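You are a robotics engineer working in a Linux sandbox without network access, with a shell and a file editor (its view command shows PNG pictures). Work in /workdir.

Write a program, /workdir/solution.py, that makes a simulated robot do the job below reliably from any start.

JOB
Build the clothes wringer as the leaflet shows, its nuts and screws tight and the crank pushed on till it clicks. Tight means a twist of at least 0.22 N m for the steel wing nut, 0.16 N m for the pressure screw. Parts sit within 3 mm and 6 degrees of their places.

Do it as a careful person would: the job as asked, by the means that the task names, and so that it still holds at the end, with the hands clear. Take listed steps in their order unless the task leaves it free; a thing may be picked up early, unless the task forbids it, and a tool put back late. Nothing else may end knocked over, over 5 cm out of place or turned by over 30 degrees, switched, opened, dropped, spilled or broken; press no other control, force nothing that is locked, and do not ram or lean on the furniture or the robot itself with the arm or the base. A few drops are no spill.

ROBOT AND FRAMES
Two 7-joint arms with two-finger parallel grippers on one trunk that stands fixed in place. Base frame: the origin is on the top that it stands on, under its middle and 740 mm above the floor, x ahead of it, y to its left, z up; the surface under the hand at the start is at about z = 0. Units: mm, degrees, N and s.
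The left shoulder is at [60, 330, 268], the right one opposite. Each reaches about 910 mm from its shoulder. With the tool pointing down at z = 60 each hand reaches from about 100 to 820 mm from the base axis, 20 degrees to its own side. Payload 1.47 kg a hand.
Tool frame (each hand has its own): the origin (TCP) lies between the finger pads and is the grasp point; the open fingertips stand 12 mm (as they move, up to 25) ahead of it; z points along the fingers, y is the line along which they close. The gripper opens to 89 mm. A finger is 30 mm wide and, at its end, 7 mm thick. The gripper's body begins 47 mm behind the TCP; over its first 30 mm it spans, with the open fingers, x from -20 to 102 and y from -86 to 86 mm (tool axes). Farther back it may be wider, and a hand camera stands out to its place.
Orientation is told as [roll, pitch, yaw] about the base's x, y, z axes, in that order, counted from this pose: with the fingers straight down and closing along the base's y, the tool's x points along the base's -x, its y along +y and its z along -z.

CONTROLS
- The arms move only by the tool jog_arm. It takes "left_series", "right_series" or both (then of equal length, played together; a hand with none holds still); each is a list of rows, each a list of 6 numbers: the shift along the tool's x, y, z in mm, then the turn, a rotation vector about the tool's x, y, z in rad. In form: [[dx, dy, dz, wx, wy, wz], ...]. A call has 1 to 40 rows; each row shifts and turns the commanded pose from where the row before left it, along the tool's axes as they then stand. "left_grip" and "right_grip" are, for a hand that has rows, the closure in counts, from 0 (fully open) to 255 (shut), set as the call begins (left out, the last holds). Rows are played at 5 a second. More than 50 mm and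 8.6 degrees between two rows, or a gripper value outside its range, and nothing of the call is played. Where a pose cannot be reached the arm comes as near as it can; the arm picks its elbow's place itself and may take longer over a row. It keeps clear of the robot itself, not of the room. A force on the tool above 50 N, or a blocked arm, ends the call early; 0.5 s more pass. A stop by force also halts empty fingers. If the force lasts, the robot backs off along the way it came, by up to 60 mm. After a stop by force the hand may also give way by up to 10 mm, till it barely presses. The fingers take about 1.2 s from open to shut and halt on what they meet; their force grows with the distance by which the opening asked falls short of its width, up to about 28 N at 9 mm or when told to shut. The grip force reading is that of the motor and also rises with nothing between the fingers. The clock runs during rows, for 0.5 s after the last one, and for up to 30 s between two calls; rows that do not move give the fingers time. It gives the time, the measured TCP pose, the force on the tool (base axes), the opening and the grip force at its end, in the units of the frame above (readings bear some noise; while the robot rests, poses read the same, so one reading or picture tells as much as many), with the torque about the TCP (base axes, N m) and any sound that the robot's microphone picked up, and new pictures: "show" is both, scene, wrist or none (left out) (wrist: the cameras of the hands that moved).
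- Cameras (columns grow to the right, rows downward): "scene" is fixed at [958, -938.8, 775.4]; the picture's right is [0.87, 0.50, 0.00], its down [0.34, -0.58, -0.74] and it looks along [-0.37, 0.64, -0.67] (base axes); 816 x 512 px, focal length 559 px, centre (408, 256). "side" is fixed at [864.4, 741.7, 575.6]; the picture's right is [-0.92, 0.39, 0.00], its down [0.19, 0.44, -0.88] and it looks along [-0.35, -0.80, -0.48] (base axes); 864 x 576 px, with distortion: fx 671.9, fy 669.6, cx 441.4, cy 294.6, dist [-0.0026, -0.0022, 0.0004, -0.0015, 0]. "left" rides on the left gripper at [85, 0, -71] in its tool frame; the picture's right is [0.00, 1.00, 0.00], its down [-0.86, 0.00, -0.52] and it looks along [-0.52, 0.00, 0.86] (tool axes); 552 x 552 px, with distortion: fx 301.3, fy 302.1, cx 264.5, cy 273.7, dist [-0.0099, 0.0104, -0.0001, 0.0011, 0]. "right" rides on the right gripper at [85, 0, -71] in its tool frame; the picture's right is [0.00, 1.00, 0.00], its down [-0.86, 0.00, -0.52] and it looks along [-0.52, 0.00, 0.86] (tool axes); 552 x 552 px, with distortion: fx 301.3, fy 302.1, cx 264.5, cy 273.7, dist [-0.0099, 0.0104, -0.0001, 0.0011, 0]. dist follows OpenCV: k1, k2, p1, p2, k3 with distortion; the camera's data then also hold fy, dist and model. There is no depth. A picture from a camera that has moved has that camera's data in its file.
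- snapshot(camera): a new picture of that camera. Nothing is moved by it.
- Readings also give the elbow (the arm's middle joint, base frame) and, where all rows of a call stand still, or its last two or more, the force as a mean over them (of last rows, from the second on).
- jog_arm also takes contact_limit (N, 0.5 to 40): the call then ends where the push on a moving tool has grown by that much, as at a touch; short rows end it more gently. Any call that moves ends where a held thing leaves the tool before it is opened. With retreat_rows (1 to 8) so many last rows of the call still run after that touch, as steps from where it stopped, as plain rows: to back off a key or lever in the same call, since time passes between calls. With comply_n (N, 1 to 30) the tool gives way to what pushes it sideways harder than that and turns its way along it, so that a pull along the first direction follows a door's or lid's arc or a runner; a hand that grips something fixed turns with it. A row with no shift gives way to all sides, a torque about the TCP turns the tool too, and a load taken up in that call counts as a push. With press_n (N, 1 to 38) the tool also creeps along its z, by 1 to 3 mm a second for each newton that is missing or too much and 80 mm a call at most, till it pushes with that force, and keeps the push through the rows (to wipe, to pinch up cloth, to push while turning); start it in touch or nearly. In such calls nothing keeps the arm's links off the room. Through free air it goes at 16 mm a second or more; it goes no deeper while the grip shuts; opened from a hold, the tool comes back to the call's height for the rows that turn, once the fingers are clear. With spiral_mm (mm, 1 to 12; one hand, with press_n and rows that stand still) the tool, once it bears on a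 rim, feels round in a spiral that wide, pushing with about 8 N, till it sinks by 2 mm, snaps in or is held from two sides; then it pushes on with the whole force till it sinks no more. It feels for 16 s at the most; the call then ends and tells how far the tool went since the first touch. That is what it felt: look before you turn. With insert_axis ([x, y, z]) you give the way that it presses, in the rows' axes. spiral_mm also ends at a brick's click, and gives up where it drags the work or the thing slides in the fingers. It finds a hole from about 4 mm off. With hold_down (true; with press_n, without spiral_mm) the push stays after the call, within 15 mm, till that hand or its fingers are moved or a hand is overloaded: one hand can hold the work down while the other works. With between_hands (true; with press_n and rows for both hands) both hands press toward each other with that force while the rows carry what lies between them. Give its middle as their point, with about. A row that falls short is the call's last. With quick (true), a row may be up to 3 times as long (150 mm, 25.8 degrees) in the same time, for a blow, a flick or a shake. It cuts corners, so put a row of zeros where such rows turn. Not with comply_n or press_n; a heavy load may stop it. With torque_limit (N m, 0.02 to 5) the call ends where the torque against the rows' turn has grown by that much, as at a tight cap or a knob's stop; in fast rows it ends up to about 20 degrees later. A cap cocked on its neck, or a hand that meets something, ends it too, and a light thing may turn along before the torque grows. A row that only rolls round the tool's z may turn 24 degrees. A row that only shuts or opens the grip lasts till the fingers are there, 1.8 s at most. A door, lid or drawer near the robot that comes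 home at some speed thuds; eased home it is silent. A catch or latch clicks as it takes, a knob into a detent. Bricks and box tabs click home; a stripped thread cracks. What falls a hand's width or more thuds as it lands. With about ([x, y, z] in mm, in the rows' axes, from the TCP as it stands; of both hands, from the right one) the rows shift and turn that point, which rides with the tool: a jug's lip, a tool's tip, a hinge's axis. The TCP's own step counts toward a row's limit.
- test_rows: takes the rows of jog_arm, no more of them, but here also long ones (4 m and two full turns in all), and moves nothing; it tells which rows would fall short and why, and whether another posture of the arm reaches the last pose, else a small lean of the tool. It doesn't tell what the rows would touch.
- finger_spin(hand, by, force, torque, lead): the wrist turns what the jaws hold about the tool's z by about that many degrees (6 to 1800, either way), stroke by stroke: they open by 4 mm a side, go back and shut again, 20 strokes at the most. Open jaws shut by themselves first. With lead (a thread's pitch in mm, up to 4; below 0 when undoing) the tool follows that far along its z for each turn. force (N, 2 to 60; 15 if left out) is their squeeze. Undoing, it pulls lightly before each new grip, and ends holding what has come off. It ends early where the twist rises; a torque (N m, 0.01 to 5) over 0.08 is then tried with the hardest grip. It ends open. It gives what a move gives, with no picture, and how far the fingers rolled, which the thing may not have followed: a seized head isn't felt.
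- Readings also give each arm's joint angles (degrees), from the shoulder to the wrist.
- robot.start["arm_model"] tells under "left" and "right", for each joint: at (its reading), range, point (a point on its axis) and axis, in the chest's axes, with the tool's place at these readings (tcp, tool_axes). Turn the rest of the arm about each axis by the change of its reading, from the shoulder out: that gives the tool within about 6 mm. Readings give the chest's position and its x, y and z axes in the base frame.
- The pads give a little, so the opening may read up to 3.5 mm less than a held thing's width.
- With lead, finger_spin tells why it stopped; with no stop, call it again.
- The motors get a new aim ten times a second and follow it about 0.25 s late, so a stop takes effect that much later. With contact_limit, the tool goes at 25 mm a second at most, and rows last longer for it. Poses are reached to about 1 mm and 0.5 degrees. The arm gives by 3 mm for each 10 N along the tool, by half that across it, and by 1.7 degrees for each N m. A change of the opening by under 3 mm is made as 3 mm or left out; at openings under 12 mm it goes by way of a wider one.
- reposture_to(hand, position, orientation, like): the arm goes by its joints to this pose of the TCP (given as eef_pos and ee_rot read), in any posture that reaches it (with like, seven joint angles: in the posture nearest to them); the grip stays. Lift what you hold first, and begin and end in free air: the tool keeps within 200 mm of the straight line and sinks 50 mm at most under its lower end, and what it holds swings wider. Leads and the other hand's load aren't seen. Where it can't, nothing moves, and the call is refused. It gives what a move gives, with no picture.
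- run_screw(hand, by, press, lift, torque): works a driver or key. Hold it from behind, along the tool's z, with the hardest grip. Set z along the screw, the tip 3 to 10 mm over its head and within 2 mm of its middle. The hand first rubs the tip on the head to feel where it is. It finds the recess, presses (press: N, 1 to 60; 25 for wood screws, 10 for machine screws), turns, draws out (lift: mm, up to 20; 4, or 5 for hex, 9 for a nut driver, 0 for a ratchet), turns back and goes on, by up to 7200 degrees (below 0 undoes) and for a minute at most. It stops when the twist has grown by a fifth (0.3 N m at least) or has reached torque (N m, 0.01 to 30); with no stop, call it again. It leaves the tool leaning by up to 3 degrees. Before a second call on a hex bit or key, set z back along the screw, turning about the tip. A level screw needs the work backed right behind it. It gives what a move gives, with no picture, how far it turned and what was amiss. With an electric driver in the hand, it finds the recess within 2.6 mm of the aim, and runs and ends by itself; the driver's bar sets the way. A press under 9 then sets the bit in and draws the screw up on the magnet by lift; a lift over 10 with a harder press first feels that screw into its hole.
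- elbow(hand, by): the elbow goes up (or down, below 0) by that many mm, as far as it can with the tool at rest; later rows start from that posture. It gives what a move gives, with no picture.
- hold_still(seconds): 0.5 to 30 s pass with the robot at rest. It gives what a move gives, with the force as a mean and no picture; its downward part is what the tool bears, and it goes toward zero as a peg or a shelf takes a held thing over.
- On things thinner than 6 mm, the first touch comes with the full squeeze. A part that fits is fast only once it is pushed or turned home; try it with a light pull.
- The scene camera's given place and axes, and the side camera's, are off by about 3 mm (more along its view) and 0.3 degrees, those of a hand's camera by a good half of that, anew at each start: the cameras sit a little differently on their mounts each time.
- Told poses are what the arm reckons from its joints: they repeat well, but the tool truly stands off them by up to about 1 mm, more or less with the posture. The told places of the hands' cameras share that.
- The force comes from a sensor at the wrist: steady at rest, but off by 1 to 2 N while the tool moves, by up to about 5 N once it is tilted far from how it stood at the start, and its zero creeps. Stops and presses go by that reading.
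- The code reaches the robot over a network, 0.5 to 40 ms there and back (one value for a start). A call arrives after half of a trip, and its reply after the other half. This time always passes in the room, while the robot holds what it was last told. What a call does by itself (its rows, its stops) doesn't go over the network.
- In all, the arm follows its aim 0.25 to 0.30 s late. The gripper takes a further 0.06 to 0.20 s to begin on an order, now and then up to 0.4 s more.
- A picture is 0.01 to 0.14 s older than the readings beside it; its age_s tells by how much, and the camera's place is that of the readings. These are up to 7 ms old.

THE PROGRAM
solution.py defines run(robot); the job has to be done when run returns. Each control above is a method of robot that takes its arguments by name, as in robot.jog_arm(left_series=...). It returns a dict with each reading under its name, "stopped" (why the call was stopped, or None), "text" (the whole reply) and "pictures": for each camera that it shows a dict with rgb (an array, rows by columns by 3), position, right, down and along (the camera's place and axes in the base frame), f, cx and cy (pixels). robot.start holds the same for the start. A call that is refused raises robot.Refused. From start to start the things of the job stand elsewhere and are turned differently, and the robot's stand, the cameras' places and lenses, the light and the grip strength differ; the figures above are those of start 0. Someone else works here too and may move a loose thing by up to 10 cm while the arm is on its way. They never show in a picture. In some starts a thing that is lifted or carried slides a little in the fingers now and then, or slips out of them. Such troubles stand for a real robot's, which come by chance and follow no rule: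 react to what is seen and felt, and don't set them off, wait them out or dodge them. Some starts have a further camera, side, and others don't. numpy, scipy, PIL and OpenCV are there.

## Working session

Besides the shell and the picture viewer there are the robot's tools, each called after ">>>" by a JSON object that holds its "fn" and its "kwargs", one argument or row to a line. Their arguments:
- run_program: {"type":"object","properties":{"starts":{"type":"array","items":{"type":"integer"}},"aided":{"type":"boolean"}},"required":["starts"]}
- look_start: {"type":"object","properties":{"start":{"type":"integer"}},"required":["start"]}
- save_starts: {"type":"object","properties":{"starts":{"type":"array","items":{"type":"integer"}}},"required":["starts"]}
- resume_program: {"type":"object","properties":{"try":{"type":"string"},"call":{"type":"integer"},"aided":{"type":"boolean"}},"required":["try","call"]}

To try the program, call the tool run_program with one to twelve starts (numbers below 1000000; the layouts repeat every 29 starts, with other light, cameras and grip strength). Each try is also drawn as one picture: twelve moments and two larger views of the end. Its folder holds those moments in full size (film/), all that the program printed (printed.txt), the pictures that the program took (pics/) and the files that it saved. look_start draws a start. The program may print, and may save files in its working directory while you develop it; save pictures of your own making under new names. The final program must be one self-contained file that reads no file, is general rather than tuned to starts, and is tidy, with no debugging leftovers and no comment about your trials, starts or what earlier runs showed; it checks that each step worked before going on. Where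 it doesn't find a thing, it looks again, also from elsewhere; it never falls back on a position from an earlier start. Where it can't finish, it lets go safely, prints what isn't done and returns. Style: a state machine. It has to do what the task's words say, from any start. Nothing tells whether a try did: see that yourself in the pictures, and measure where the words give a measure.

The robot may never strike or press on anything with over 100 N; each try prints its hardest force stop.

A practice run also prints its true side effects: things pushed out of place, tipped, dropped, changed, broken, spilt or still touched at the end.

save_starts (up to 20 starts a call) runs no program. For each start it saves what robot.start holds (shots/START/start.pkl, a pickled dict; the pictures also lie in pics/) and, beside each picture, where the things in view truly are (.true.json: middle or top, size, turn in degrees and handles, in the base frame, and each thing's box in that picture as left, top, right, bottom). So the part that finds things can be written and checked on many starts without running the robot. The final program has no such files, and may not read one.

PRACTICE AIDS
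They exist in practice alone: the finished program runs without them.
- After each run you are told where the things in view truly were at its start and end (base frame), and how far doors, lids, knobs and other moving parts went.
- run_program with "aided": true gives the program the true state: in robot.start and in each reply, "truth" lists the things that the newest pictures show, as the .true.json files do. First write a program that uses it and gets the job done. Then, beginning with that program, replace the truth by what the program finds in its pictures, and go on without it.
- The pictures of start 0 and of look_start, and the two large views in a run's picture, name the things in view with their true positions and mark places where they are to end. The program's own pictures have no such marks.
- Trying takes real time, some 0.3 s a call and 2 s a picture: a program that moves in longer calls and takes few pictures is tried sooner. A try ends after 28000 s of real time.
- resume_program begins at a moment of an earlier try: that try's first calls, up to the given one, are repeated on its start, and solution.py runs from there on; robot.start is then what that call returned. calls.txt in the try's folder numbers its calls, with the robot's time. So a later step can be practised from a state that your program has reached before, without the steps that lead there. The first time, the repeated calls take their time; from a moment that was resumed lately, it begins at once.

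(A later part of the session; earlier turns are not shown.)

>>> {"fn": "run_program", "kwargs": {
  "starts": [1,5,6,7,8,10,14,15,16,22,23,26],
  "aided": true
}}

```text
start 1: the program ran to its end; ended at 30 s after 25 calls; force stops 0; side effects: none; picture: runs/009_start1/film.png
truly, at the start (base frame, mm): wringer frame middle [446.0, -176.0, 104.0], turned 87.0 degrees; drip pan middle [525.0, 43.0, 14.0], turned -180.0 degrees; plain roller middle [531.0, -377.0, 24.0], turned 90.0 degrees; crank roller middle [531.0, -449.0, 24.0], turned 90.0 degrees; brass bearing middle [646.0, -518.0, 14.0], turned 90.0 degrees; saddle block middle [513.0, -510.0, 18.0], turned -95.0 degrees; coil spring middle [603.0, -165.0, 16.0], turned 93.0 degrees; feed board middle [531.0, -583.0, 20.0], turned -180.0 degrees; brass bearing middle [571.0, -518.0, 14.0], turned 90.0 degrees; saddle block middle [455.0, -521.0, 18.0], turned 8.0 degrees; coil spring middle [663.0, -163.0, 16.0], turned 93.0 degrees; feed board middle [592.0, 248.0, 19.0], turned 0.0 degrees; pressure bar middle [525.0, 112.0, 20.0], turned -180.0 degrees; top beam middle [525.0, 181.0, 22.0], turned -180.0 degrees; steel wing nut middle [668.0, -274.0, 14.0], turned 93.0 degrees; pressure screw middle [610.0, -277.0, 29.0], turned 93.0 degrees
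truly, at the end (base frame, mm): wringer frame middle [446.0, -176.0, 104.0], turned 87.0 degrees; drip pan middle [525.0, 43.0, 14.0], turned -180.0 degrees; plain roller middle [531.0, -377.0, 24.0], turned 90.0 degrees; crank roller middle [531.0, -449.0, 24.0], turned 90.0 degrees; brass bearing middle [646.0, -518.0, 14.0], turned 90.0 degrees; saddle block middle [513.0, -510.0, 18.0], turned -95.0 degrees; coil spring middle [603.0, -165.0, 16.0], turned 93.0 degrees; feed board middle [531.0, -583.0, 20.0], turned -180.0 degrees; brass bearing middle [571.0, -518.0, 14.0], turned 90.0 degrees; saddle block middle [455.0, -521.0, 18.0], turned 8.0 degrees; coil spring middle [663.0, -163.0, 16.0], turned 93.0 degrees; feed board middle [592.0, 248.0, 19.0], turned 0.0 degrees; pressure bar middle [525.0, 112.0, 20.0], turned -180.0 degrees; top beam middle [525.0, 181.0, 22.0], turned -180.0 degrees; steel wing nut middle [668.0, -274.0, 14.0], turned 93.0 degrees; pressure screw middle [610.0, -277.0, 29.0], turned 93.0 degrees

start 5: the program ran to its end; ended at 29 s after 25 calls; force stops 0; side effects: none; picture: runs/009_start5/film.png
truly, at the start (base frame, mm): wringer frame middle [450.0, -200.0, 104.0], turned 88.0 degrees; drip pan middle [521.0, 3.0, 14.0], turned -178.0 degrees; plain roller middle [539.0, -425.0, 24.0], turned 86.0 degrees; crank roller middle [535.0, -495.0, 24.0], turned 86.0 degrees; brass bearing middle [645.0, -571.0, 14.0], turned 86.0 degrees; saddle block middle [642.0, -636.0, 18.0], turned 159.0 degrees; coil spring middle [600.0, -208.0, 16.0], turned 90.0 degrees; feed board middle [466.0, -658.0, 22.0], turned -9.0 degrees; brass bearing middle [554.0, -588.0, 14.0], turned -80.0 degrees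; saddle block middle [416.0, -557.0, 18.0], turned 86.0 degrees; coil spring middle [660.0, -208.0, 16.0], turned 90.0 degrees; feed board middle [540.0, 251.0, 21.0], turned 17.0 degrees; pressure bar middle [518.0, 72.0, 20.0], turned -178.0 degrees; top beam middle [516.0, 141.0, 22.0], turned -178.0 degrees; steel wing nut middle [660.0, -320.0, 14.0], turned 90.0 degrees; pressure screw middle [602.0, -320.0, 29.0], turned 90.0 degrees
truly, at the end (base frame, mm): wringer frame middle [450.0, -200.0, 104.0], turned 88.0 degrees; drip pan middle [521.0, 3.0, 14.0], turned -178.0 degrees; plain roller middle [539.0, -425.0, 24.0], turned 86.0 degrees; crank roller middle [535.0, -495.0, 24.0], turned 86.0 degrees; brass bearing middle [645.0, -571.0, 14.0], turned 86.0 degrees; saddle block middle [642.0, -636.0, 18.0], turned 159.0 degrees; coil spring middle [600.0, -208.0, 16.0], turned 90.0 degrees; feed board middle [466.0, -658.0, 22.0], turned -9.0 degrees; brass bearing middle [554.0, -588.0, 14.0], turned -80.0 degrees; saddle block middle [416.0, -557.0, 18.0], turned 86.0 degrees; coil spring middle [660.0, -208.0, 16.0], turned 90.0 degrees; feed board middle [540.0, 251.0, 21.0], turned 17.0 degrees; pressure bar middle [518.0, 72.0, 20.0], turned -178.0 degrees; top beam middle [516.0, 141.0, 22.0], turned -178.0 degrees; steel wing nut middle [660.0, -320.0, 14.0], turned 90.0 degrees; pressure screw middle [602.0, -320.0, 29.0], turned 90.0 degrees

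start 6: the program ran to its end; ended at 30 s after 25 calls; force stops 0; side effects: none; picture: runs/009_start6/film.png
truly, at the start (base frame, mm): wringer frame middle [450.0, -214.0, 104.0], turned 81.0 degrees; drip pan middle [551.0, 12.0, 14.0], turned -176.0 degrees; plain roller middle [516.0, -434.0, 24.0], turned 93.0 degrees; crank roller middle [519.0, -506.0, 24.0], turned 93.0 degrees; brass bearing middle [638.0, -569.0, 14.0], turned 93.0 degrees; saddle block middle [483.0, -576.0, 18.0], turned 93.0 degrees; coil spring middle [612.0, -206.0, 16.0], turned 86.0 degrees; feed board middle [526.0, -639.0, 20.0], turned -177.0 degrees; brass bearing middle [563.0, -572.0, 14.0], turned 93.0 degrees; saddle block middle [408.0, -580.0, 18.0], turned 93.0 degrees; coil spring middle [672.0, -210.0, 16.0], turned 86.0 degrees; feed board middle [484.0, 245.0, 22.0], turned 168.0 degrees; pressure bar middle [546.0, 81.0, 20.0], turned -176.0 degrees; top beam middle [542.0, 150.0, 22.0], turned -176.0 degrees; steel wing nut middle [664.0, -322.0, 14.0], turned 86.0 degrees; pressure screw middle [606.0, -318.0, 29.0], turned 86.0 degrees
truly, at the end (base frame, mm): wringer frame middle [450.0, -214.0, 104.0], turned 81.0 degrees; drip pan middle [551.0, 12.0, 14.0], turned -176.0 degrees; plain roller middle [516.0, -434.0, 24.0], turned 93.0 degrees; crank roller middle [519.0, -506.0, 24.0], turned 93.0 degrees; brass bearing middle [638.0, -569.0, 14.0], turned 93.0 degrees; saddle block middle [483.0, -576.0, 18.0], turned 93.0 degrees; coil spring middle [612.0, -206.0, 16.0], turned 86.0 degrees; feed board middle [526.0, -639.0, 20.0], turned -177.0 degrees; brass bearing middle [563.0, -572.0, 14.0], turned 93.0 degrees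; saddle block middle [408.0, -580.0, 18.0], turned 93.0 degrees; coil spring middle [672.0, -210.0, 16.0], turned 86.0 degrees; feed board middle [484.0, 245.0, 22.0], turned 168.0 degrees; pressure bar middle [546.0, 81.0, 20.0], turned -176.0 degrees; top beam middle [542.0, 150.0, 22.0], turned -176.0 degrees; steel wing nut middle [664.0, -322.0, 14.0], turned 86.0 degrees; pressure screw middle [606.0, -318.0, 29.0], turned 86.0 degrees

start 7: the program ran to its end; ended at 29 s after 25 calls; force stops 0; side effects: none; picture: runs/009_start7/film.png
truly, at the start (base frame, mm): wringer frame middle [455.0, -113.0, 104.0], turned 92.0 degrees; drip pan middle [525.0, 104.0, 14.0], turned 180.0 degrees; plain roller middle [551.0, -329.0, 24.0], turned 89.0 degrees; crank roller middle [550.0, -401.0, 24.0], turned 89.0 degrees; brass bearing middle [664.0, -471.0, 14.0], turned 89.0 degrees; saddle block middle [509.0, -469.0, 18.0], turned 89.0 degrees; coil spring middle [599.0, -110.0, 16.0], turned 93.0 degrees; feed board middle [549.0, -535.0, 20.0], turned 179.0 degrees; brass bearing middle [604.0, -464.0, 14.0], turned 172.0 degrees; saddle block middle [409.0, -457.0, 18.0], turned -19.0 degrees; coil spring middle [659.0, -107.0, 16.0], turned 93.0 degrees; feed board middle [585.0, 332.0, 22.0], turned 167.0 degrees; pressure bar middle [525.0, 173.0, 20.0], turned 180.0 degrees; top beam middle [525.0, 242.0, 22.0], turned 180.0 degrees; steel wing nut middle [664.0, -219.0, 14.0], turned 93.0 degrees; pressure screw middle [606.0, -222.0, 29.0], turned 93.0 degrees
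truly, at the end (base frame, mm): wringer frame middle [455.0, -113.0, 104.0], turned 92.0 degrees; drip pan middle [525.0, 104.0, 14.0], turned 180.0 degrees; plain roller middle [551.0, -329.0, 24.0], turned 89.0 degrees; crank roller middle [550.0, -401.0, 24.0], turned 89.0 degrees; brass bearing middle [664.0, -471.0, 14.0], turned 89.0 degrees; saddle block middle [509.0, -469.0, 18.0], turned 89.0 degrees; coil spring middle [599.0, -110.0, 16.0], turned 93.0 degrees; feed board middle [549.0, -535.0, 20.0], turned 179.0 degrees; brass bearing middle [604.0, -464.0, 14.0], turned 172.0 degrees; saddle block middle [409.0, -457.0, 18.0], turned -19.0 degrees; coil spring middle [659.0, -107.0, 16.0], turned 93.0 degrees; feed board middle [585.0, 332.0, 22.0], turned 167.0 degrees; pressure bar middle [525.0, 173.0, 20.0], turned 180.0 degrees; top beam middle [525.0, 242.0, 22.0], turned 180.0 degrees; steel wing nut middle [664.0, -219.0, 14.0], turned 93.0 degrees; pressure screw middle [606.0, -222.0, 29.0], turned 93.0 degrees

start 8: the program ran to its end; ended at 27 s after 25 calls; force stops 0; side effects: none; picture: runs/009_start8/film.png
truly, at the start (base frame, mm): wringer frame middle [441.0, -11.0, 104.0], turned 87.0 degrees; drip pan middle [520.0, 204.0, 14.0], turned -179.0 degrees; plain roller middle [530.0, -228.0, 24.0], turned 95.0 degrees; crank roller middle [536.0, -300.0, 24.0], turned 95.0 degrees; brass bearing middle [656.0, -359.0, 14.0], turned 95.0 degrees; saddle block middle [501.0, -372.0, 18.0], turned 95.0 degrees; coil spring middle [607.0, -10.0, 16.0], turned 91.0 degrees; feed board middle [512.0, -464.0, 22.0], turned -14.0 degrees; brass bearing middle [581.0, -365.0, 14.0], turned 95.0 degrees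; saddle block middle [427.0, -378.0, 18.0], turned 95.0 degrees; coil spring middle [667.0, -9.0, 16.0], turned 91.0 degrees; feed board middle [516.0, 415.0, 20.0], turned -179.0 degrees; pressure bar middle [519.0, 273.0, 20.0], turned -179.0 degrees; top beam middle [517.0, 342.0, 22.0], turned -179.0 degrees; steel wing nut middle [669.0, -121.0, 14.0], turned 91.0 degrees; pressure screw middle [611.0, -122.0, 29.0], turned 91.0 degrees
truly, at the end (base frame, mm): wringer frame middle [441.0, -11.0, 104.0], turned 87.0 degrees; drip pan middle [520.0, 204.0, 14.0], turned -179.0 degrees; plain roller middle [530.0, -228.0, 24.0], turned 95.0 degrees; crank roller middle [536.0, -300.0, 24.0], turned 95.0 degrees; brass bearing middle [656.0, -359.0, 14.0], turned 95.0 degrees; saddle block middle [501.0, -372.0, 18.0], turned 95.0 degrees; coil spring middle [607.0, -10.0, 16.0], turned 91.0 degrees; feed board middle [512.0, -464.0, 22.0], turned -14.0 degrees; brass bearing middle [581.0, -365.0, 14.0], turned 95.0 degrees; saddle block middle [427.0, -378.0, 18.0], turned 95.0 degrees; coil spring middle [667.0, -9.0, 16.0], turned 91.0 degrees; feed board middle [516.0, 415.0, 20.0], turned -179.0 degrees; pressure bar middle [519.0, 273.0, 20.0], turned -179.0 degrees; top beam middle [517.0, 342.0, 22.0], turned -179.0 degrees; steel wing nut middle [669.0, -121.0, 14.0], turned 91.0 degrees; pressure screw middle [611.0, -122.0, 29.0], turned 91.0 degrees
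right go [ 533.  -341.   244.1] [  0.  11. 180.] err [-68.8 -23.9 105. ] 123.88 stop None J [137.3, -96.5, -25.6, 101.8, -80.6, 154.1, -175.5] F [-0.2, 0.1, 0.2] w 88.7 t 9.8
right go [560. -11. 260.] [  0.  15. 180.] err [ -55.2 -185.1   65.1] 115.02 stop None J [153.6, -92.4, -37.5, 96.8, -86.9, 143.1, -175.2] F [-0.3, -0.1, -0.2] w 88.7 t 16.7
right go [441. -11. 290.] [  0.   0. 180.] err [  63.4 -185.    33.9] 114.3 stop None J [154.9, -93.3, -36.3, 96.8, -88.1, 144.6, -175.4] F [0.1, -0.2, 0.7] w 88.7 t 18.2
right go [441. -11. 290.] [  0.   0. 100.] err [  61.1 -178.8   31.9] 33.61 stop None J [155.4, -93.3, -36.7, 96.6, -87.6, 144.3, -175.1] F [0.1, 0.0, 0.1] w 88.7 t 19.8
right go [441. -11. 290.] [  0.   0. 180.] err [  61.2 -179.    32. ] 113.6 stop None J [155.4, -93.3, -36.7, 96.6, -87.6, 144.4, -175.1] F [0.1, 0.0, 0.0] w 88.7 t 21.4

start 10: the program ran to its end; ended at 30 s after 25 calls; force stops 0; side effects: none; picture: runs/009_start10/film.png
truly, at the start (base frame, mm): wringer frame middle [444.0, -209.0, 104.0], turned 88.0 degrees; drip pan middle [516.0, 6.0, 14.0], turned -179.0 degrees; plain roller middle [536.0, -433.0, 24.0], turned 86.0 degrees; crank roller middle [531.0, -505.0, 24.0], turned 86.0 degrees; brass bearing middle [645.0, -622.0, 14.0], turned 154.0 degrees; saddle block middle [484.0, -596.0, 18.0], turned 81.0 degrees; coil spring middle [600.0, -208.0, 16.0], turned 90.0 degrees; feed board middle [466.0, -663.0, 22.0], turned 176.0 degrees; brass bearing middle [567.0, -576.0, 14.0], turned 86.0 degrees; saddle block middle [412.0, -566.0, 18.0], turned 86.0 degrees; coil spring middle [660.0, -208.0, 16.0], turned 90.0 degrees; feed board middle [512.0, 217.0, 20.0], turned -179.0 degrees;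 pressure bar middle [514.0, 75.0, 20.0], turned -179.0 degrees; top beam middle [513.0, 144.0, 22.0], turned -179.0 degrees; steel wing nut middle [660.0, -320.0, 14.0], turned 90.0 degrees; pressure screw middle [602.0, -320.0, 29.0], turned 90.0 degrees
truly, at the end (base frame, mm): wringer frame middle [444.0, -209.0, 104.0], turned 88.0 degrees; drip pan middle [516.0, 6.0, 14.0], turned -179.0 degrees; plain roller middle [536.0, -433.0, 24.0], turned 86.0 degrees; crank roller middle [531.0, -505.0, 24.0], turned 86.0 degrees; brass bearing middle [645.0, -622.0, 14.0], turned 154.0 degrees; saddle block middle [484.0, -596.0, 18.0], turned 81.0 degrees; coil spring middle [600.0, -208.0, 16.0], turned 90.0 degrees; feed board middle [466.0, -663.0, 22.0], turned 176.0 degrees; brass bearing middle [567.0, -576.0, 14.0], turned 86.0 degrees; saddle block middle [412.0, -566.0, 18.0], turned 86.0 degrees; coil spring middle [660.0, -208.0, 16.0], turned 90.0 degrees; feed board middle [512.0, 217.0, 20.0], turned -179.0 degrees; pressure bar middle [514.0, 75.0, 20.0], turned -179.0 degrees; top beam middle [513.0, 144.0, 22.0], turned -179.0 degrees; steel wing nut middle [660.0, -320.0, 14.0], turned 90.0 degrees; pressure screw middle [602.0, -320.0, 29.0], turned 90.0 degrees

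start 14: the program ran to its end; ended at 30 s after 25 calls; force stops 0; side effects: none; picture: runs/009_start14/film.png
truly, at the start (base frame, mm): wringer frame middle [467.0, -199.0, 104.0], turned 92.0 degrees; drip pan middle [525.0, 4.0, 14.0], turned 180.0 degrees; plain roller middle [525.0, -426.0, 24.0], turned 90.0 degrees; crank roller middle [525.0, -497.0, 24.0], turned 90.0 degrees; brass bearing middle [640.0, -565.0, 14.0], turned 90.0 degrees; saddle block middle [485.0, -565.0, 18.0], turned 90.0 degrees; coil spring middle [613.0, -202.0, 16.0], turned 93.0 degrees; feed board middle [548.0, -655.0, 22.0], turned 164.0 degrees; brass bearing middle [543.0, -556.0, 14.0], turned 57.0 degrees; saddle block middle [410.0, -565.0, 18.0], turned 90.0 degrees; coil spring middle [673.0, -199.0, 16.0], turned 93.0 degrees; feed board middle [470.0, 250.0, 20.0], turned -8.0 degrees; pressure bar middle [525.0, 73.0, 20.0], turned 180.0 degrees; top beam middle [468.0, 133.0, 21.0], turned -178.0 degrees; steel wing nut middle [679.0, -311.0, 14.0], turned 93.0 degrees; pressure screw middle [621.0, -314.0, 29.0], turned 93.0 degrees
truly, at the end (base frame, mm): wringer frame middle [467.0, -199.0, 104.0], turned 92.0 degrees; drip pan middle [525.0, 4.0, 14.0], turned 180.0 degrees; plain roller middle [525.0, -426.0, 24.0], turned 90.0 degrees; crank roller middle [525.0, -497.0, 24.0], turned 90.0 degrees; brass bearing middle [640.0, -565.0, 14.0], turned 90.0 degrees; saddle block middle [485.0, -565.0, 18.0], turned 90.0 degrees; coil spring middle [613.0, -202.0, 16.0], turned 93.0 degrees; feed board middle [548.0, -655.0, 22.0], turned 164.0 degrees; brass bearing middle [543.0, -556.0, 14.0], turned 57.0 degrees; saddle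 block middle [410.0, -565.0, 18.0], turned 90.0 degrees; coil spring middle [673.0, -199.0, 16.0], turned 93.0 degrees; feed board middle [470.0, 250.0, 20.0], turned -8.0 degrees; pressure bar middle [525.0, 73.0, 20.0], turned 180.0 degrees; top beam middle [468.0, 133.0, 21.0], turned -178.0 degrees; steel wing nut middle [679.0, -311.0, 14.0], turned 93.0 degrees; pressure screw middle [621.0, -314.0, 29.0], turned 93.0 degrees

start 15: the program ran to its end; ended at 29 s after 25 calls; force stops 0; side effects: none; picture: runs/009_start15/film.png
truly, at the start (base frame, mm): wringer frame middle [458.0, -202.0, 104.0], turned -82.0 degrees; drip pan middle [525.0, 4.0, 14.0], turned 180.0 degrees; plain roller middle [490.0, -444.0, 24.0], turned 100.0 degrees; crank roller middle [502.0, -515.0, 24.0], turned 100.0 degrees; brass bearing middle [627.0, -564.0, 14.0], turned 100.0 degrees; saddle block middle [474.0, -589.0, 18.0], turned 100.0 degrees; coil spring middle [610.0, -204.0, 16.0], turned 90.0 degrees; feed board middle [524.0, -647.0, 20.0], turned -170.0 degrees; brass bearing middle [553.0, -576.0, 14.0], turned 100.0 degrees; saddle block middle [400.0, -602.0, 18.0], turned 100.0 degrees; coil spring middle [670.0, -205.0, 16.0], turned 90.0 degrees; feed board middle [480.0, 226.0, 22.0], turned 0.0 degrees; pressure bar middle [525.0, 73.0, 20.0], turned 180.0 degrees; top beam middle [525.0, 142.0, 22.0], turned 180.0 degrees; steel wing nut middle [670.0, -317.0, 14.0], turned 90.0 degrees; pressure screw middle [612.0, -317.0, 29.0], turned 90.0 degrees
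truly, at the end (base frame, mm): wringer frame middle [458.0, -202.0, 104.0], turned -82.0 degrees; drip pan middle [525.0, 4.0, 14.0], turned 180.0 degrees; plain roller middle [490.0, -444.0, 24.0], turned 100.0 degrees; crank roller middle [502.0, -515.0, 24.0], turned 100.0 degrees; brass bearing middle [627.0, -564.0, 14.0], turned 100.0 degrees; saddle block middle [474.0, -589.0, 18.0], turned 100.0 degrees; coil spring middle [610.0, -204.0, 16.0], turned 90.0 degrees; feed board middle [524.0, -647.0, 20.0], turned -170.0 degrees; brass bearing middle [553.0, -576.0, 14.0], turned 100.0 degrees; saddle block middle [400.0, -602.0, 18.0], turned 100.0 degrees; coil spring middle [670.0, -205.0, 16.0], turned 90.0 degrees; feed board middle [480.0, 226.0, 22.0], turned 0.0 degrees; pressure bar middle [525.0, 73.0, 20.0], turned 180.0 degrees; top beam middle [525.0, 142.0, 22.0], turned 180.0 degrees; steel wing nut middle [670.0, -317.0, 14.0], turned 90.0 degrees; pressure screw middle [612.0, -317.0, 29.0], turned 90.0 degrees

start 16: the program ran to its end; ended at 23 s after 25 calls; force stops 0; side effects: none; picture: runs/009_start16/film.png
truly, at the start (base frame, mm): wringer frame middle [467.0, -212.0, 104.0], turned 92.0 degrees; drip pan middle [533.0, -6.0, 14.0], turned -179.0 degrees; plain roller middle [518.0, -442.0, 24.0], turned 97.0 degrees; crank roller middle [527.0, -513.0, 24.0], turned 97.0 degrees; brass bearing middle [650.0, -567.0, 14.0], turned 97.0 degrees; saddle block middle [510.0, -582.0, 18.0], turned 117.0 degrees; coil spring middle [610.0, -216.0, 16.0], turned 95.0 degrees; feed board middle [544.0, -646.0, 20.0], turned -173.0 degrees; brass bearing middle [576.0, -576.0, 14.0], turned 97.0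 degrees; saddle block middle [422.0, -596.0, 18.0], turned 97.0 degrees; coil spring middle [670.0, -211.0, 16.0], turned 95.0 degrees; feed board middle [530.0, 205.0, 20.0], turned -179.0 degrees; pressure bar middle [583.0, 60.0, 18.0], turned 0.0 degrees; top beam middle [572.0, 132.0, 23.0], turned 6.0 degrees; steel wing nut middle [679.0, -322.0, 14.0], turned 95.0 degrees; pressure screw middle [621.0, -327.0, 29.0], turned 95.0 degrees
truly, at the end (base frame, mm): wringer frame middle [467.0, -212.0, 104.0], turned 92.0 degrees; drip pan middle [533.0, -6.0, 14.0], turned -179.0 degrees; plain roller middle [518.0, -442.0, 24.0], turned 97.0 degrees; crank roller middle [527.0, -513.0, 24.0], turned 97.0 degrees; brass bearing middle [650.0, -567.0, 14.0], turned 97.0 degrees; saddle block middle [510.0, -582.0, 18.0], turned 117.0 degrees; coil spring middle [610.0, -216.0, 16.0], turned 95.0 degrees; feed board middle [544.0, -646.0, 20.0], turned -173.0 degrees; brass bearing middle [576.0, -576.0, 14.0], turned 97.0 degrees; saddle block middle [422.0, -596.0, 18.0], turned 97.0 degrees; coil spring middle [670.0, -211.0, 16.0], turned 95.0 degrees; feed board middle [530.0, 205.0, 20.0], turned -179.0 degrees; pressure bar middle [583.0, 60.0, 18.0], turned 0.0 degrees; top beam middle [572.0, 132.0, 23.0], turned 6.0 degrees; steel wing nut middle [679.0, -322.0, 14.0], turned 95.0 degrees; pressure screw middle [621.0, -327.0, 29.0], turned 95.0 degrees
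right go [ 533.  -542.   244.1] [  0.  11. 180.] err [-16.5 155.4 109.3] 138.18 stop None J [132.8, -89.8, -33.7, 92.2, -86.6, 146.2, -175.3] F [0.2, -0.1, 0.1] w 88.8 t 9.7
right go [ 560. -212.  260.] [  0.  15. 180.] err [ -60.4 -200.    68.2] 138.54 stop None J [132.0, -97.3, -29.3, 98.0, -89.3, 151.2, -175.3] F [0.2, -0.2, 0.2] w 88.8 t 13.7
right go [ 467. -212.  290.] [  0.   0. 180.] err [  32.6 -200.    38.2] 138.1 stop None J [132.0, -97.3, -29.3, 98.0, -89.3, 151.2, -175.3] F [0.0, -0.1, 0.1] w 88.8 t 15.2
right go [ 467. -212.  290.] [  0.   0. 100.] err [  32.  -198.    36.8] 57.61 stop None J [132.1, -97.5, -29.5, 98.4, -89.1, 151.1, -175.4] F [0.0, 0.0, 0.0] w 88.8 t 16.8
right go [ 467. -212.  290.] [  0.   0. 180.] err [  32.  -198.1   36.9] 137.6 stop None J [132.1, -97.5, -29.4, 98.4, -89.1, 151.1, -175.4] F [0.1, 0.0, 0.1] w 88.8 t 18.4

start 22: the program ran to its end; ended at 29 s after 25 calls; force stops 0; side effects: none; picture: runs/009_start22/film.png
truly, at the start (base frame, mm): wringer frame middle [454.0, -201.0, 104.0], turned 83.0 degrees; drip pan middle [525.0, 4.0, 14.0], turned -180.0 degrees; plain roller middle [528.0, -415.0, 24.0], turned 89.0 degrees; crank roller middle [528.0, -487.0, 24.0], turned 89.0 degrees; brass bearing middle [642.0, -557.0, 14.0], turned 89.0 degrees; saddle block middle [487.0, -556.0, 18.0], turned 89.0 degrees; coil spring middle [599.0, -203.0, 16.0], turned 90.0 degrees; feed board middle [526.0, -621.0, 20.0], turned 179.0 degrees; brass bearing middle [578.0, -544.0, 14.0], turned -69.0 degrees; saddle block middle [412.0, -555.0, 18.0], turned 89.0 degrees; coil spring middle [659.0, -203.0, 16.0], turned 90.0 degrees; feed board middle [573.0, 233.0, 22.0], turned 175.0 degrees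; pressure bar middle [525.0, 73.0, 20.0], turned 180.0 degrees; top beam middle [525.0, 142.0, 22.0], turned 180.0 degrees; steel wing nut middle [659.0, -315.0, 14.0], turned 90.0 degrees; pressure screw middle [601.0, -315.0, 29.0], turned 90.0 degrees
truly, at the end (base frame, mm): wringer frame middle [454.0, -201.0, 104.0], turned 83.0 degrees; drip pan middle [525.0, 4.0, 14.0], turned -180.0 degrees; plain roller middle [528.0, -415.0, 24.0], turned 89.0 degrees; crank roller middle [528.0, -487.0, 24.0], turned 89.0 degrees; brass bearing middle [642.0, -557.0, 14.0], turned 89.0 degrees; saddle block middle [487.0, -556.0, 18.0], turned 89.0 degrees; coil spring middle [599.0, -203.0, 16.0], turned 90.0 degrees; feed board middle [526.0, -621.0, 20.0], turned 179.0 degrees; brass bearing middle [578.0, -544.0, 14.0], turned -69.0 degrees; saddle block middle [412.0, -555.0, 18.0], turned 89.0 degrees; coil spring middle [659.0, -203.0, 16.0], turned 90.0 degrees; feed board middle [573.0, 233.0, 22.0], turned 175.0 degrees; pressure bar middle [525.0, 73.0, 20.0], turned 180.0 degrees; top beam middle [525.0, 142.0, 22.0], turned 180.0 degrees; steel wing nut middle [659.0, -315.0, 14.0], turned 90.0 degrees; pressure screw middle [601.0, -315.0, 29.0], turned 90.0 degrees

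start 23: the program ran to its end; ended at 29 s after 25 calls; force stops 0; side effects: none; picture: runs/009_start23/film.png
truly, at the start (base frame, mm): wringer frame middle [441.0, -157.0, 104.0], turned -91.0 degrees; drip pan middle [537.0, 40.0, 14.0], turned -180.0 degrees; plain roller middle [523.0, -379.0, 24.0], turned 86.0 degrees; crank roller middle [518.0, -451.0, 24.0], turned 86.0 degrees; brass bearing middle [628.0, -527.0, 14.0], turned 86.0 degrees; saddle block middle [473.0, -516.0, 18.0], turned 86.0 degrees; coil spring middle [611.0, -159.0, 16.0], turned 89.0 degrees; feed board middle [509.0, -584.0, 20.0], turned 176.0 degrees; brass bearing middle [538.0, -519.0, 14.0], turned -89.0 degrees; saddle block middle [399.0, -511.0, 18.0], turned 86.0 degrees; coil spring middle [671.0, -160.0, 16.0], turned 89.0 degrees; feed board middle [537.0, 251.0, 20.0], turned -180.0 degrees; pressure bar middle [537.0, 109.0, 20.0], turned -180.0 degrees; top beam middle [485.0, 176.0, 20.0], turned 2.0 degrees; steel wing nut middle [669.0, -272.0, 14.0], turned 89.0 degrees; pressure screw middle [611.0, -271.0, 29.0], turned 89.0 degrees
truly, at the end (base frame, mm): wringer frame middle [441.0, -157.0, 104.0], turned -91.0 degrees; drip pan middle [537.0, 40.0, 14.0], turned -180.0 degrees; plain roller middle [523.0, -379.0, 24.0], turned 86.0 degrees; crank roller middle [518.0, -451.0, 24.0], turned 86.0 degrees; brass bearing middle [628.0, -527.0, 14.0], turned 86.0 degrees; saddle block middle [473.0, -516.0, 18.0], turned 86.0 degrees; coil spring middle [611.0, -159.0, 16.0], turned 89.0 degrees; feed board middle [509.0, -584.0, 20.0], turned 176.0 degrees; brass bearing middle [538.0, -519.0, 14.0], turned -89.0 degrees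; saddle block middle [399.0, -511.0, 18.0], turned 86.0 degrees; coil spring middle [671.0, -160.0, 16.0], turned 89.0 degrees; feed board middle [537.0, 251.0, 20.0], turned -180.0 degrees; pressure bar middle [537.0, 109.0, 20.0], turned -180.0 degrees; top beam middle [485.0, 176.0, 20.0], turned 2.0 degrees; steel wing nut middle [669.0, -272.0, 14.0], turned 89.0 degrees; pressure screw middle [611.0, -271.0, 29.0], turned 89.0 degrees

start 26: the program ran to its end; ended at 21 s after 25 calls; force stops 0; side effects: none; picture: runs/009_start26/film.png
truly, at the start (base frame, mm): wringer frame middle [472.0, -199.0, 104.0], turned 88.0 degrees; drip pan middle [542.0, 16.0, 14.0], turned -176.0 degrees; plain roller middle [535.0, -424.0, 24.0], turned 85.0 degrees; crank roller middle [529.0, -496.0, 24.0], turned 85.0 degrees; brass bearing middle [622.0, -576.0, 14.0], turned -2.0 degrees; saddle block middle [466.0, -550.0, 18.0], turned -31.0 degrees; coil spring middle [600.0, -208.0, 16.0], turned 90.0 degrees; feed board middle [480.0, -643.0, 22.0], turned 169.0 degrees; brass bearing middle [563.0, -568.0, 14.0], turned 85.0 degrees; saddle block middle [409.0, -555.0, 18.0], turned 85.0 degrees; coil spring middle [660.0, -208.0, 16.0], turned 90.0 degrees; feed board middle [529.0, 226.0, 20.0], turned -176.0 degrees; pressure bar middle [538.0, 84.0, 20.0], turned -176.0 degrees; top beam middle [534.0, 153.0, 22.0], turned -176.0 degrees; steel wing nut middle [660.0, -320.0, 14.0], turned 90.0 degrees; pressure screw middle [602.0, -320.0, 29.0], turned 90.0 degrees
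truly, at the end (base frame, mm): wringer frame middle [472.0, -199.0, 104.0], turned 88.0 degrees; drip pan middle [542.0, 16.0, 14.0], turned -176.0 degrees; plain roller middle [535.0, -424.0, 24.0], turned 85.0 degrees; crank roller middle [529.0, -496.0, 24.0], turned 85.0 degrees; brass bearing middle [622.0, -576.0, 14.0], turned -2.0 degrees; saddle block middle [466.0, -550.0, 18.0], turned -31.0 degrees; coil spring middle [600.0, -208.0, 16.0], turned 90.0 degrees; feed board middle [480.0, -643.0, 22.0], turned 169.0 degrees; brass bearing middle [563.0, -568.0, 14.0], turned 85.0 degrees; saddle block middle [409.0, -555.0, 18.0], turned 85.0 degrees; coil spring middle [660.0, -208.0, 16.0], turned 90.0 degrees; feed board middle [529.0, 226.0, 20.0], turned -176.0 degrees; pressure bar middle [538.0, 84.0, 20.0], turned -176.0 degrees; top beam middle [534.0, 153.0, 22.0], turned -176.0 degrees; steel wing nut middle [660.0, -320.0, 14.0], turned 90.0 degrees; pressure screw middle [602.0, -320.0, 29.0], turned 90.0 degrees
right go [ 533.  -529.   244.1] [  0.  11. 180.] err [-16.4 142.   75.7] 137.59 stop None J [129.9, -94.3, -36.4, 97.9, -86.7, 143.8, -175.3] F [-0.1, 0.0, -0.1] w 88.9 t 8.1
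right go [ 560. -199.  260.] [  0.  15. 180.] err [ -60.  -197.4   68.8] 136.28 stop None J [133.9, -97.6, -29.0, 99.1, -89.3, 151.3, -175.3] F [-0.2, 0.1, -0.1] w 88.9 t 11.7
right go [ 472. -199.  290.] [  0.   0. 180.] err [  28.  -197.5   38.9] 135.9 stop None J [133.9, -97.5, -29.1, 99.1, -89.4, 151.3, -175.3] F [-0.2, 0.1, 0.0] w 88.9 t 13.2
right go [ 472. -199.  290.] [  0.   0. 100.] err [  27.4 -195.9   37.8] 55.4 stop None J [132.8, -97.1, -30.3, 99.4, -88.2, 150.1, -175.5] F [-0.1, 0.0, 0.0] w 88.9 t 14.8
right go [ 472. -199.  290.] [  0.   0. 180.] err [  27.4 -195.8   37.9] 135.4 stop None J [132.9, -97.1, -30.2, 99.4, -88.2, 150.1, -175.5] F [-0.1, 0.0, 0.0] w 88.9 t 16.3
```

```bash
cd /workdir; ls; ls dev runs; cat dev/p10_geom.py; cat dev/p20_shape.py
```

```text
dev
pics
runs
shots
solution.py
start0
tab.py
dev:
ex1.py
ex2.py
ex_base.py
frame.pkl
m2.py
m3.py
m4.py
m_frame.py
mfit.py
p10_geom.py
p20_shape.py
tools.py

runs:
003_start0
004_start0
005_start0
006_start0
007_start0
008_start0
009_start1
009_start10
009_start14
009_start15
009_start16
009_start22
009_start23
009_start26
009_start5
009_start6
009_start7
009_start8
import itertools
import time

import cv2
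import numpy as np
from scipy import ndimage
from scipy.spatial.transform import Rotation

X, Y, Z = np.eye(3)
DOWN = np.diag([-1.0, 1.0, -1.0])


# ---------------------------------------------------------------- poses

def rot(axis, degrees):
    return Rotation.from_rotvec(np.radians(degrees) * np.asarray(axis, float)).as_matrix()


def pose(position=(0, 0, 0), rotation=None):
    result = np.eye(4)
    result[:3, 3] = position
    if rotation is not None:
        result[:3, :3] = rotation
    return result


def flat(x, y, z, yaw):
    return pose((x, y, z), rot(Z, yaw))


def inverse(t):
    return pose(-t[:3, :3].T @ t[:3, 3], t[:3, :3].T)


def apply(t, points):
    return np.asarray(points, float) @ t[:3, :3].T + t[:3, 3]


def shifted(t, offset):
    return pose(t[:3, 3] + offset, t[:3, :3])


def twist(step):
    """The pose for a small shift (mm) and turn (rad)."""
    return pose(step[:3], Rotation.from_rotvec(step[3:]).as_matrix())


def untwist(t):
    return np.r_[t[:3, 3], Rotation.from_matrix(t[:3, :3]).as_rotvec()]


def yaw_of(t):
    return float(np.degrees(np.arctan2(t[1, 0], t[0, 0])))


def tilt_of(t):
    return float(np.degrees(np.arccos(np.clip(t[2, 2], -1, 1))))


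def wrap(degrees, period=360.0):
    return (degrees + period / 2) % period - period / 2


def gap(a, b):
    """Distance (mm) and angle (degrees) between two poses."""
    step = untwist(inverse(a) @ b)
    return float(np.linalg.norm(step[:3])), float(np.degrees(np.linalg.norm(step[3:])))


def unit(v):
    v = np.asarray(v, float)
    return v / np.maximum(np.linalg.norm(v, axis=-1, keepdims=True), 1e-9)
# ---------------------------------------------------------------- solid models

class Prism:
    """A convex outline, drawn in the two axes that follow `axis`, pulled out along it."""

    def __init__(self, outline, axis, low, high, paint=None):
        outline = np.asarray(outline, float)
        side = np.roll(outline, -1, 0) - outline
        if np.sum(outline[:, 0] * side[:, 1] - outline[:, 1] * side[:, 0]) < 0:
            outline = outline[::-1]
            side = np.roll(outline, -1, 0) - outline
        self.along, self.across = np.eye(3)[axis], np.eye(3)[[(axis + 1) % 3, (axis + 2) % 3]]
        self.low, self.high, self.paint = min(low, high), max(low, high), paint
        self.ring = outline @ self.across
        self.walls = unit(np.c_[side[:, 1], -side[:, 0]]) @ self.across
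        self.normals = np.vstack([self.walls, -self.along, self.along])
        self.offsets = np.r_[np.sum(self.walls * self.ring, 1), -self.low, self.high]
        self.corners = np.vstack([self.ring + self.along * self.low, self.ring + self.along * self.high])

    def edges(self, spacing):
        """Rows of point, tangent and the normals of the two faces that meet there."""
        count = len(self.ring)
        for i in range(count):
            j = (i + 1) % count
            yield self.line(i, i + count, self.walls[i - 1], self.walls[i], spacing)
            yield self.line(i, j, self.walls[i], -self.along, spacing)
            yield self.line(i + count, j + count, self.walls[i], self.along, spacing)

    def line(self, i, j, first, second, spacing):
        a, b = self.corners[i], self.corners[j]
        length = np.linalg.norm(b - a)
        count = max(1, int(round(length / min(spacing, max(length / 5, 1.5)))))
        points = a + np.outer((np.arange(count) + 0.5) / count, b - a)
        return np.hstack([points, np.tile(np.r_[unit(b - a), first, second], (count, 1))])

    def outline(self, eye, spacing):
        return np.zeros((0, 12))


class Cylinder(Prism):
    def __init__(self, centre, radius, axis, low, high, paint=None, rims=(True, True)):
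        angles = np.arange(16) * np.pi / 8
        super().__init__(np.asarray(centre) + radius * np.c_[np.cos(angles), np.sin(angles)], axis, low, high, paint)
        self.centre, self.radius, self.rims = np.asarray(centre, float) @ self.across, radius, rims

    def edges(self, spacing):
        for height, sign, shown in zip((self.low, self.high), (-1, 1), self.rims):
            if shown:
                yield circle(self.centre + self.along * height, self.radius, self.along * sign, self.across)

    def outline(self, eye, spacing):
        """The two lines along which the round wall turns away from the eye."""
        toward = eye - self.centre - self.along * (eye @ self.along)
        sine = min(self.radius / max(np.linalg.norm(toward), 1e-6), 0.999)
        toward = unit(toward)
        length = self.high - self.low
        count = max(2, int(round(length / min(spacing, max(length / 5, 1.5)))))
        heights = self.low + (np.arange(count) + 0.5) / count * length
        rows = []
        for sign in (-1, 1):
            out = toward * sine + sign * np.cross(self.along, toward) * np.sqrt(1 - sine ** 2)
            points = self.centre + out * self.radius + np.outer(heights, self.along)
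            rows.append(np.hstack([points, np.tile(np.r_[self.along, out, toward], (count, 1))]))
        return np.vstack(rows)


def circle(centre, radius, normal, across, hole=False):
    count = int(np.clip(radius * 3, 12, 24))
    angles = (np.arange(count) + 0.5) * 2 * np.pi / count
    out = np.c_[np.cos(angles), np.sin(angles)] @ across
    face = np.tile(normal, (count, 1))
    return np.hstack([centre + radius * out, np.cross(face, out), face if hole else out, face])


def box(xs, ys, zs, paint=None):
    return Prism([(xs[0], ys[0]), (xs[1], ys[0]), (xs[1], ys[1]), (xs[0], ys[1])], 2, zs[0], zs[1], paint)


def hole(x, y, z, radius):
    return circle(np.array([x, y, z], float), radius, Z, np.eye(3)[:2], hole=True)


class Shape:
    """A union of convex solids, with points along its true edges."""

    def __init__(self, solids, marks=(), spacing=8.0, hidden=()):
        self.solids, self.spacing, self.drawn = list(solids) + list(hidden), spacing, list(solids)
        self.normals = np.vstack([s.normals for s in self.solids])
        self.offsets = np.concatenate([s.offsets for s in self.solids])
        self.starts = np.cumsum([0] + [len(s.offsets) for s in self.solids[:-1]])
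        self.corners = np.vstack([s.corners for s in self.solids])
        self.low, self.high = self.corners.min(0), self.corners.max(0)
        rows = np.vstack([np.zeros((0, 12))] + [edge for s in self.drawn for edge in s.edges(spacing)])
        filled = sum(self.contains(rows[:, :3] + 0.4 * (a * rows[:, 6:9] + b * rows[:, 9:]), 0.0).astype(int)
                     for a, b in ((1, 1), (1, -1), (-1, 1)))
        concave = filled == 2
        rows[concave, 6:] = np.tile(rows[concave, 6:9], 2)
        self.rows = np.vstack([rows[filled % 2 == 0], *marks])

    def depth(self, points):
        """How far each point lies outside the shape, by the nearest face plane; negative inside."""
        return np.maximum.reduceat(points @ self.normals.T - self.offsets, self.starts, axis=1).min(1)

    def contains(self, points, margin):
        return self.depth(points) < margin

    def blocks(self, eye, points, margin=-0.25):
        """Whether the shape, grown by the margin, stands between the eye and each point."""
        rate = (points - eye) @ self.normals.T
        room = self.offsets + margin - self.normals @ eye
        cross = room / np.where(np.abs(rate) < 1e-9, 1e-9, rate)
        enter = np.maximum.reduceat(np.where(rate <= -1e-9, cross, 0.0), self.starts, axis=1)
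        leave = np.minimum.reduceat(np.where(rate > -1e-9, cross, 1.0), self.starts, axis=1)
        return (enter < np.minimum(leave, 1.0)).any(1)

    def seen(self, eye):
        """Points and tangents of the edges that face an eye given in the shape's own axes."""
        rows = np.vstack([self.rows] + [s.outline(eye, self.spacing) for s in self.drawn])
        sight = unit(eye - rows[:, :3])
        facing = np.maximum(np.sum(sight * rows[:, 6:9], 1), np.sum(sight * rows[:, 9:], 1))
        rows = rows[facing > 0.08]
        rows = rows[~self.blocks(eye, rows[:, :3])]
        return rows[:, :3], rows[:, 3:6]
```

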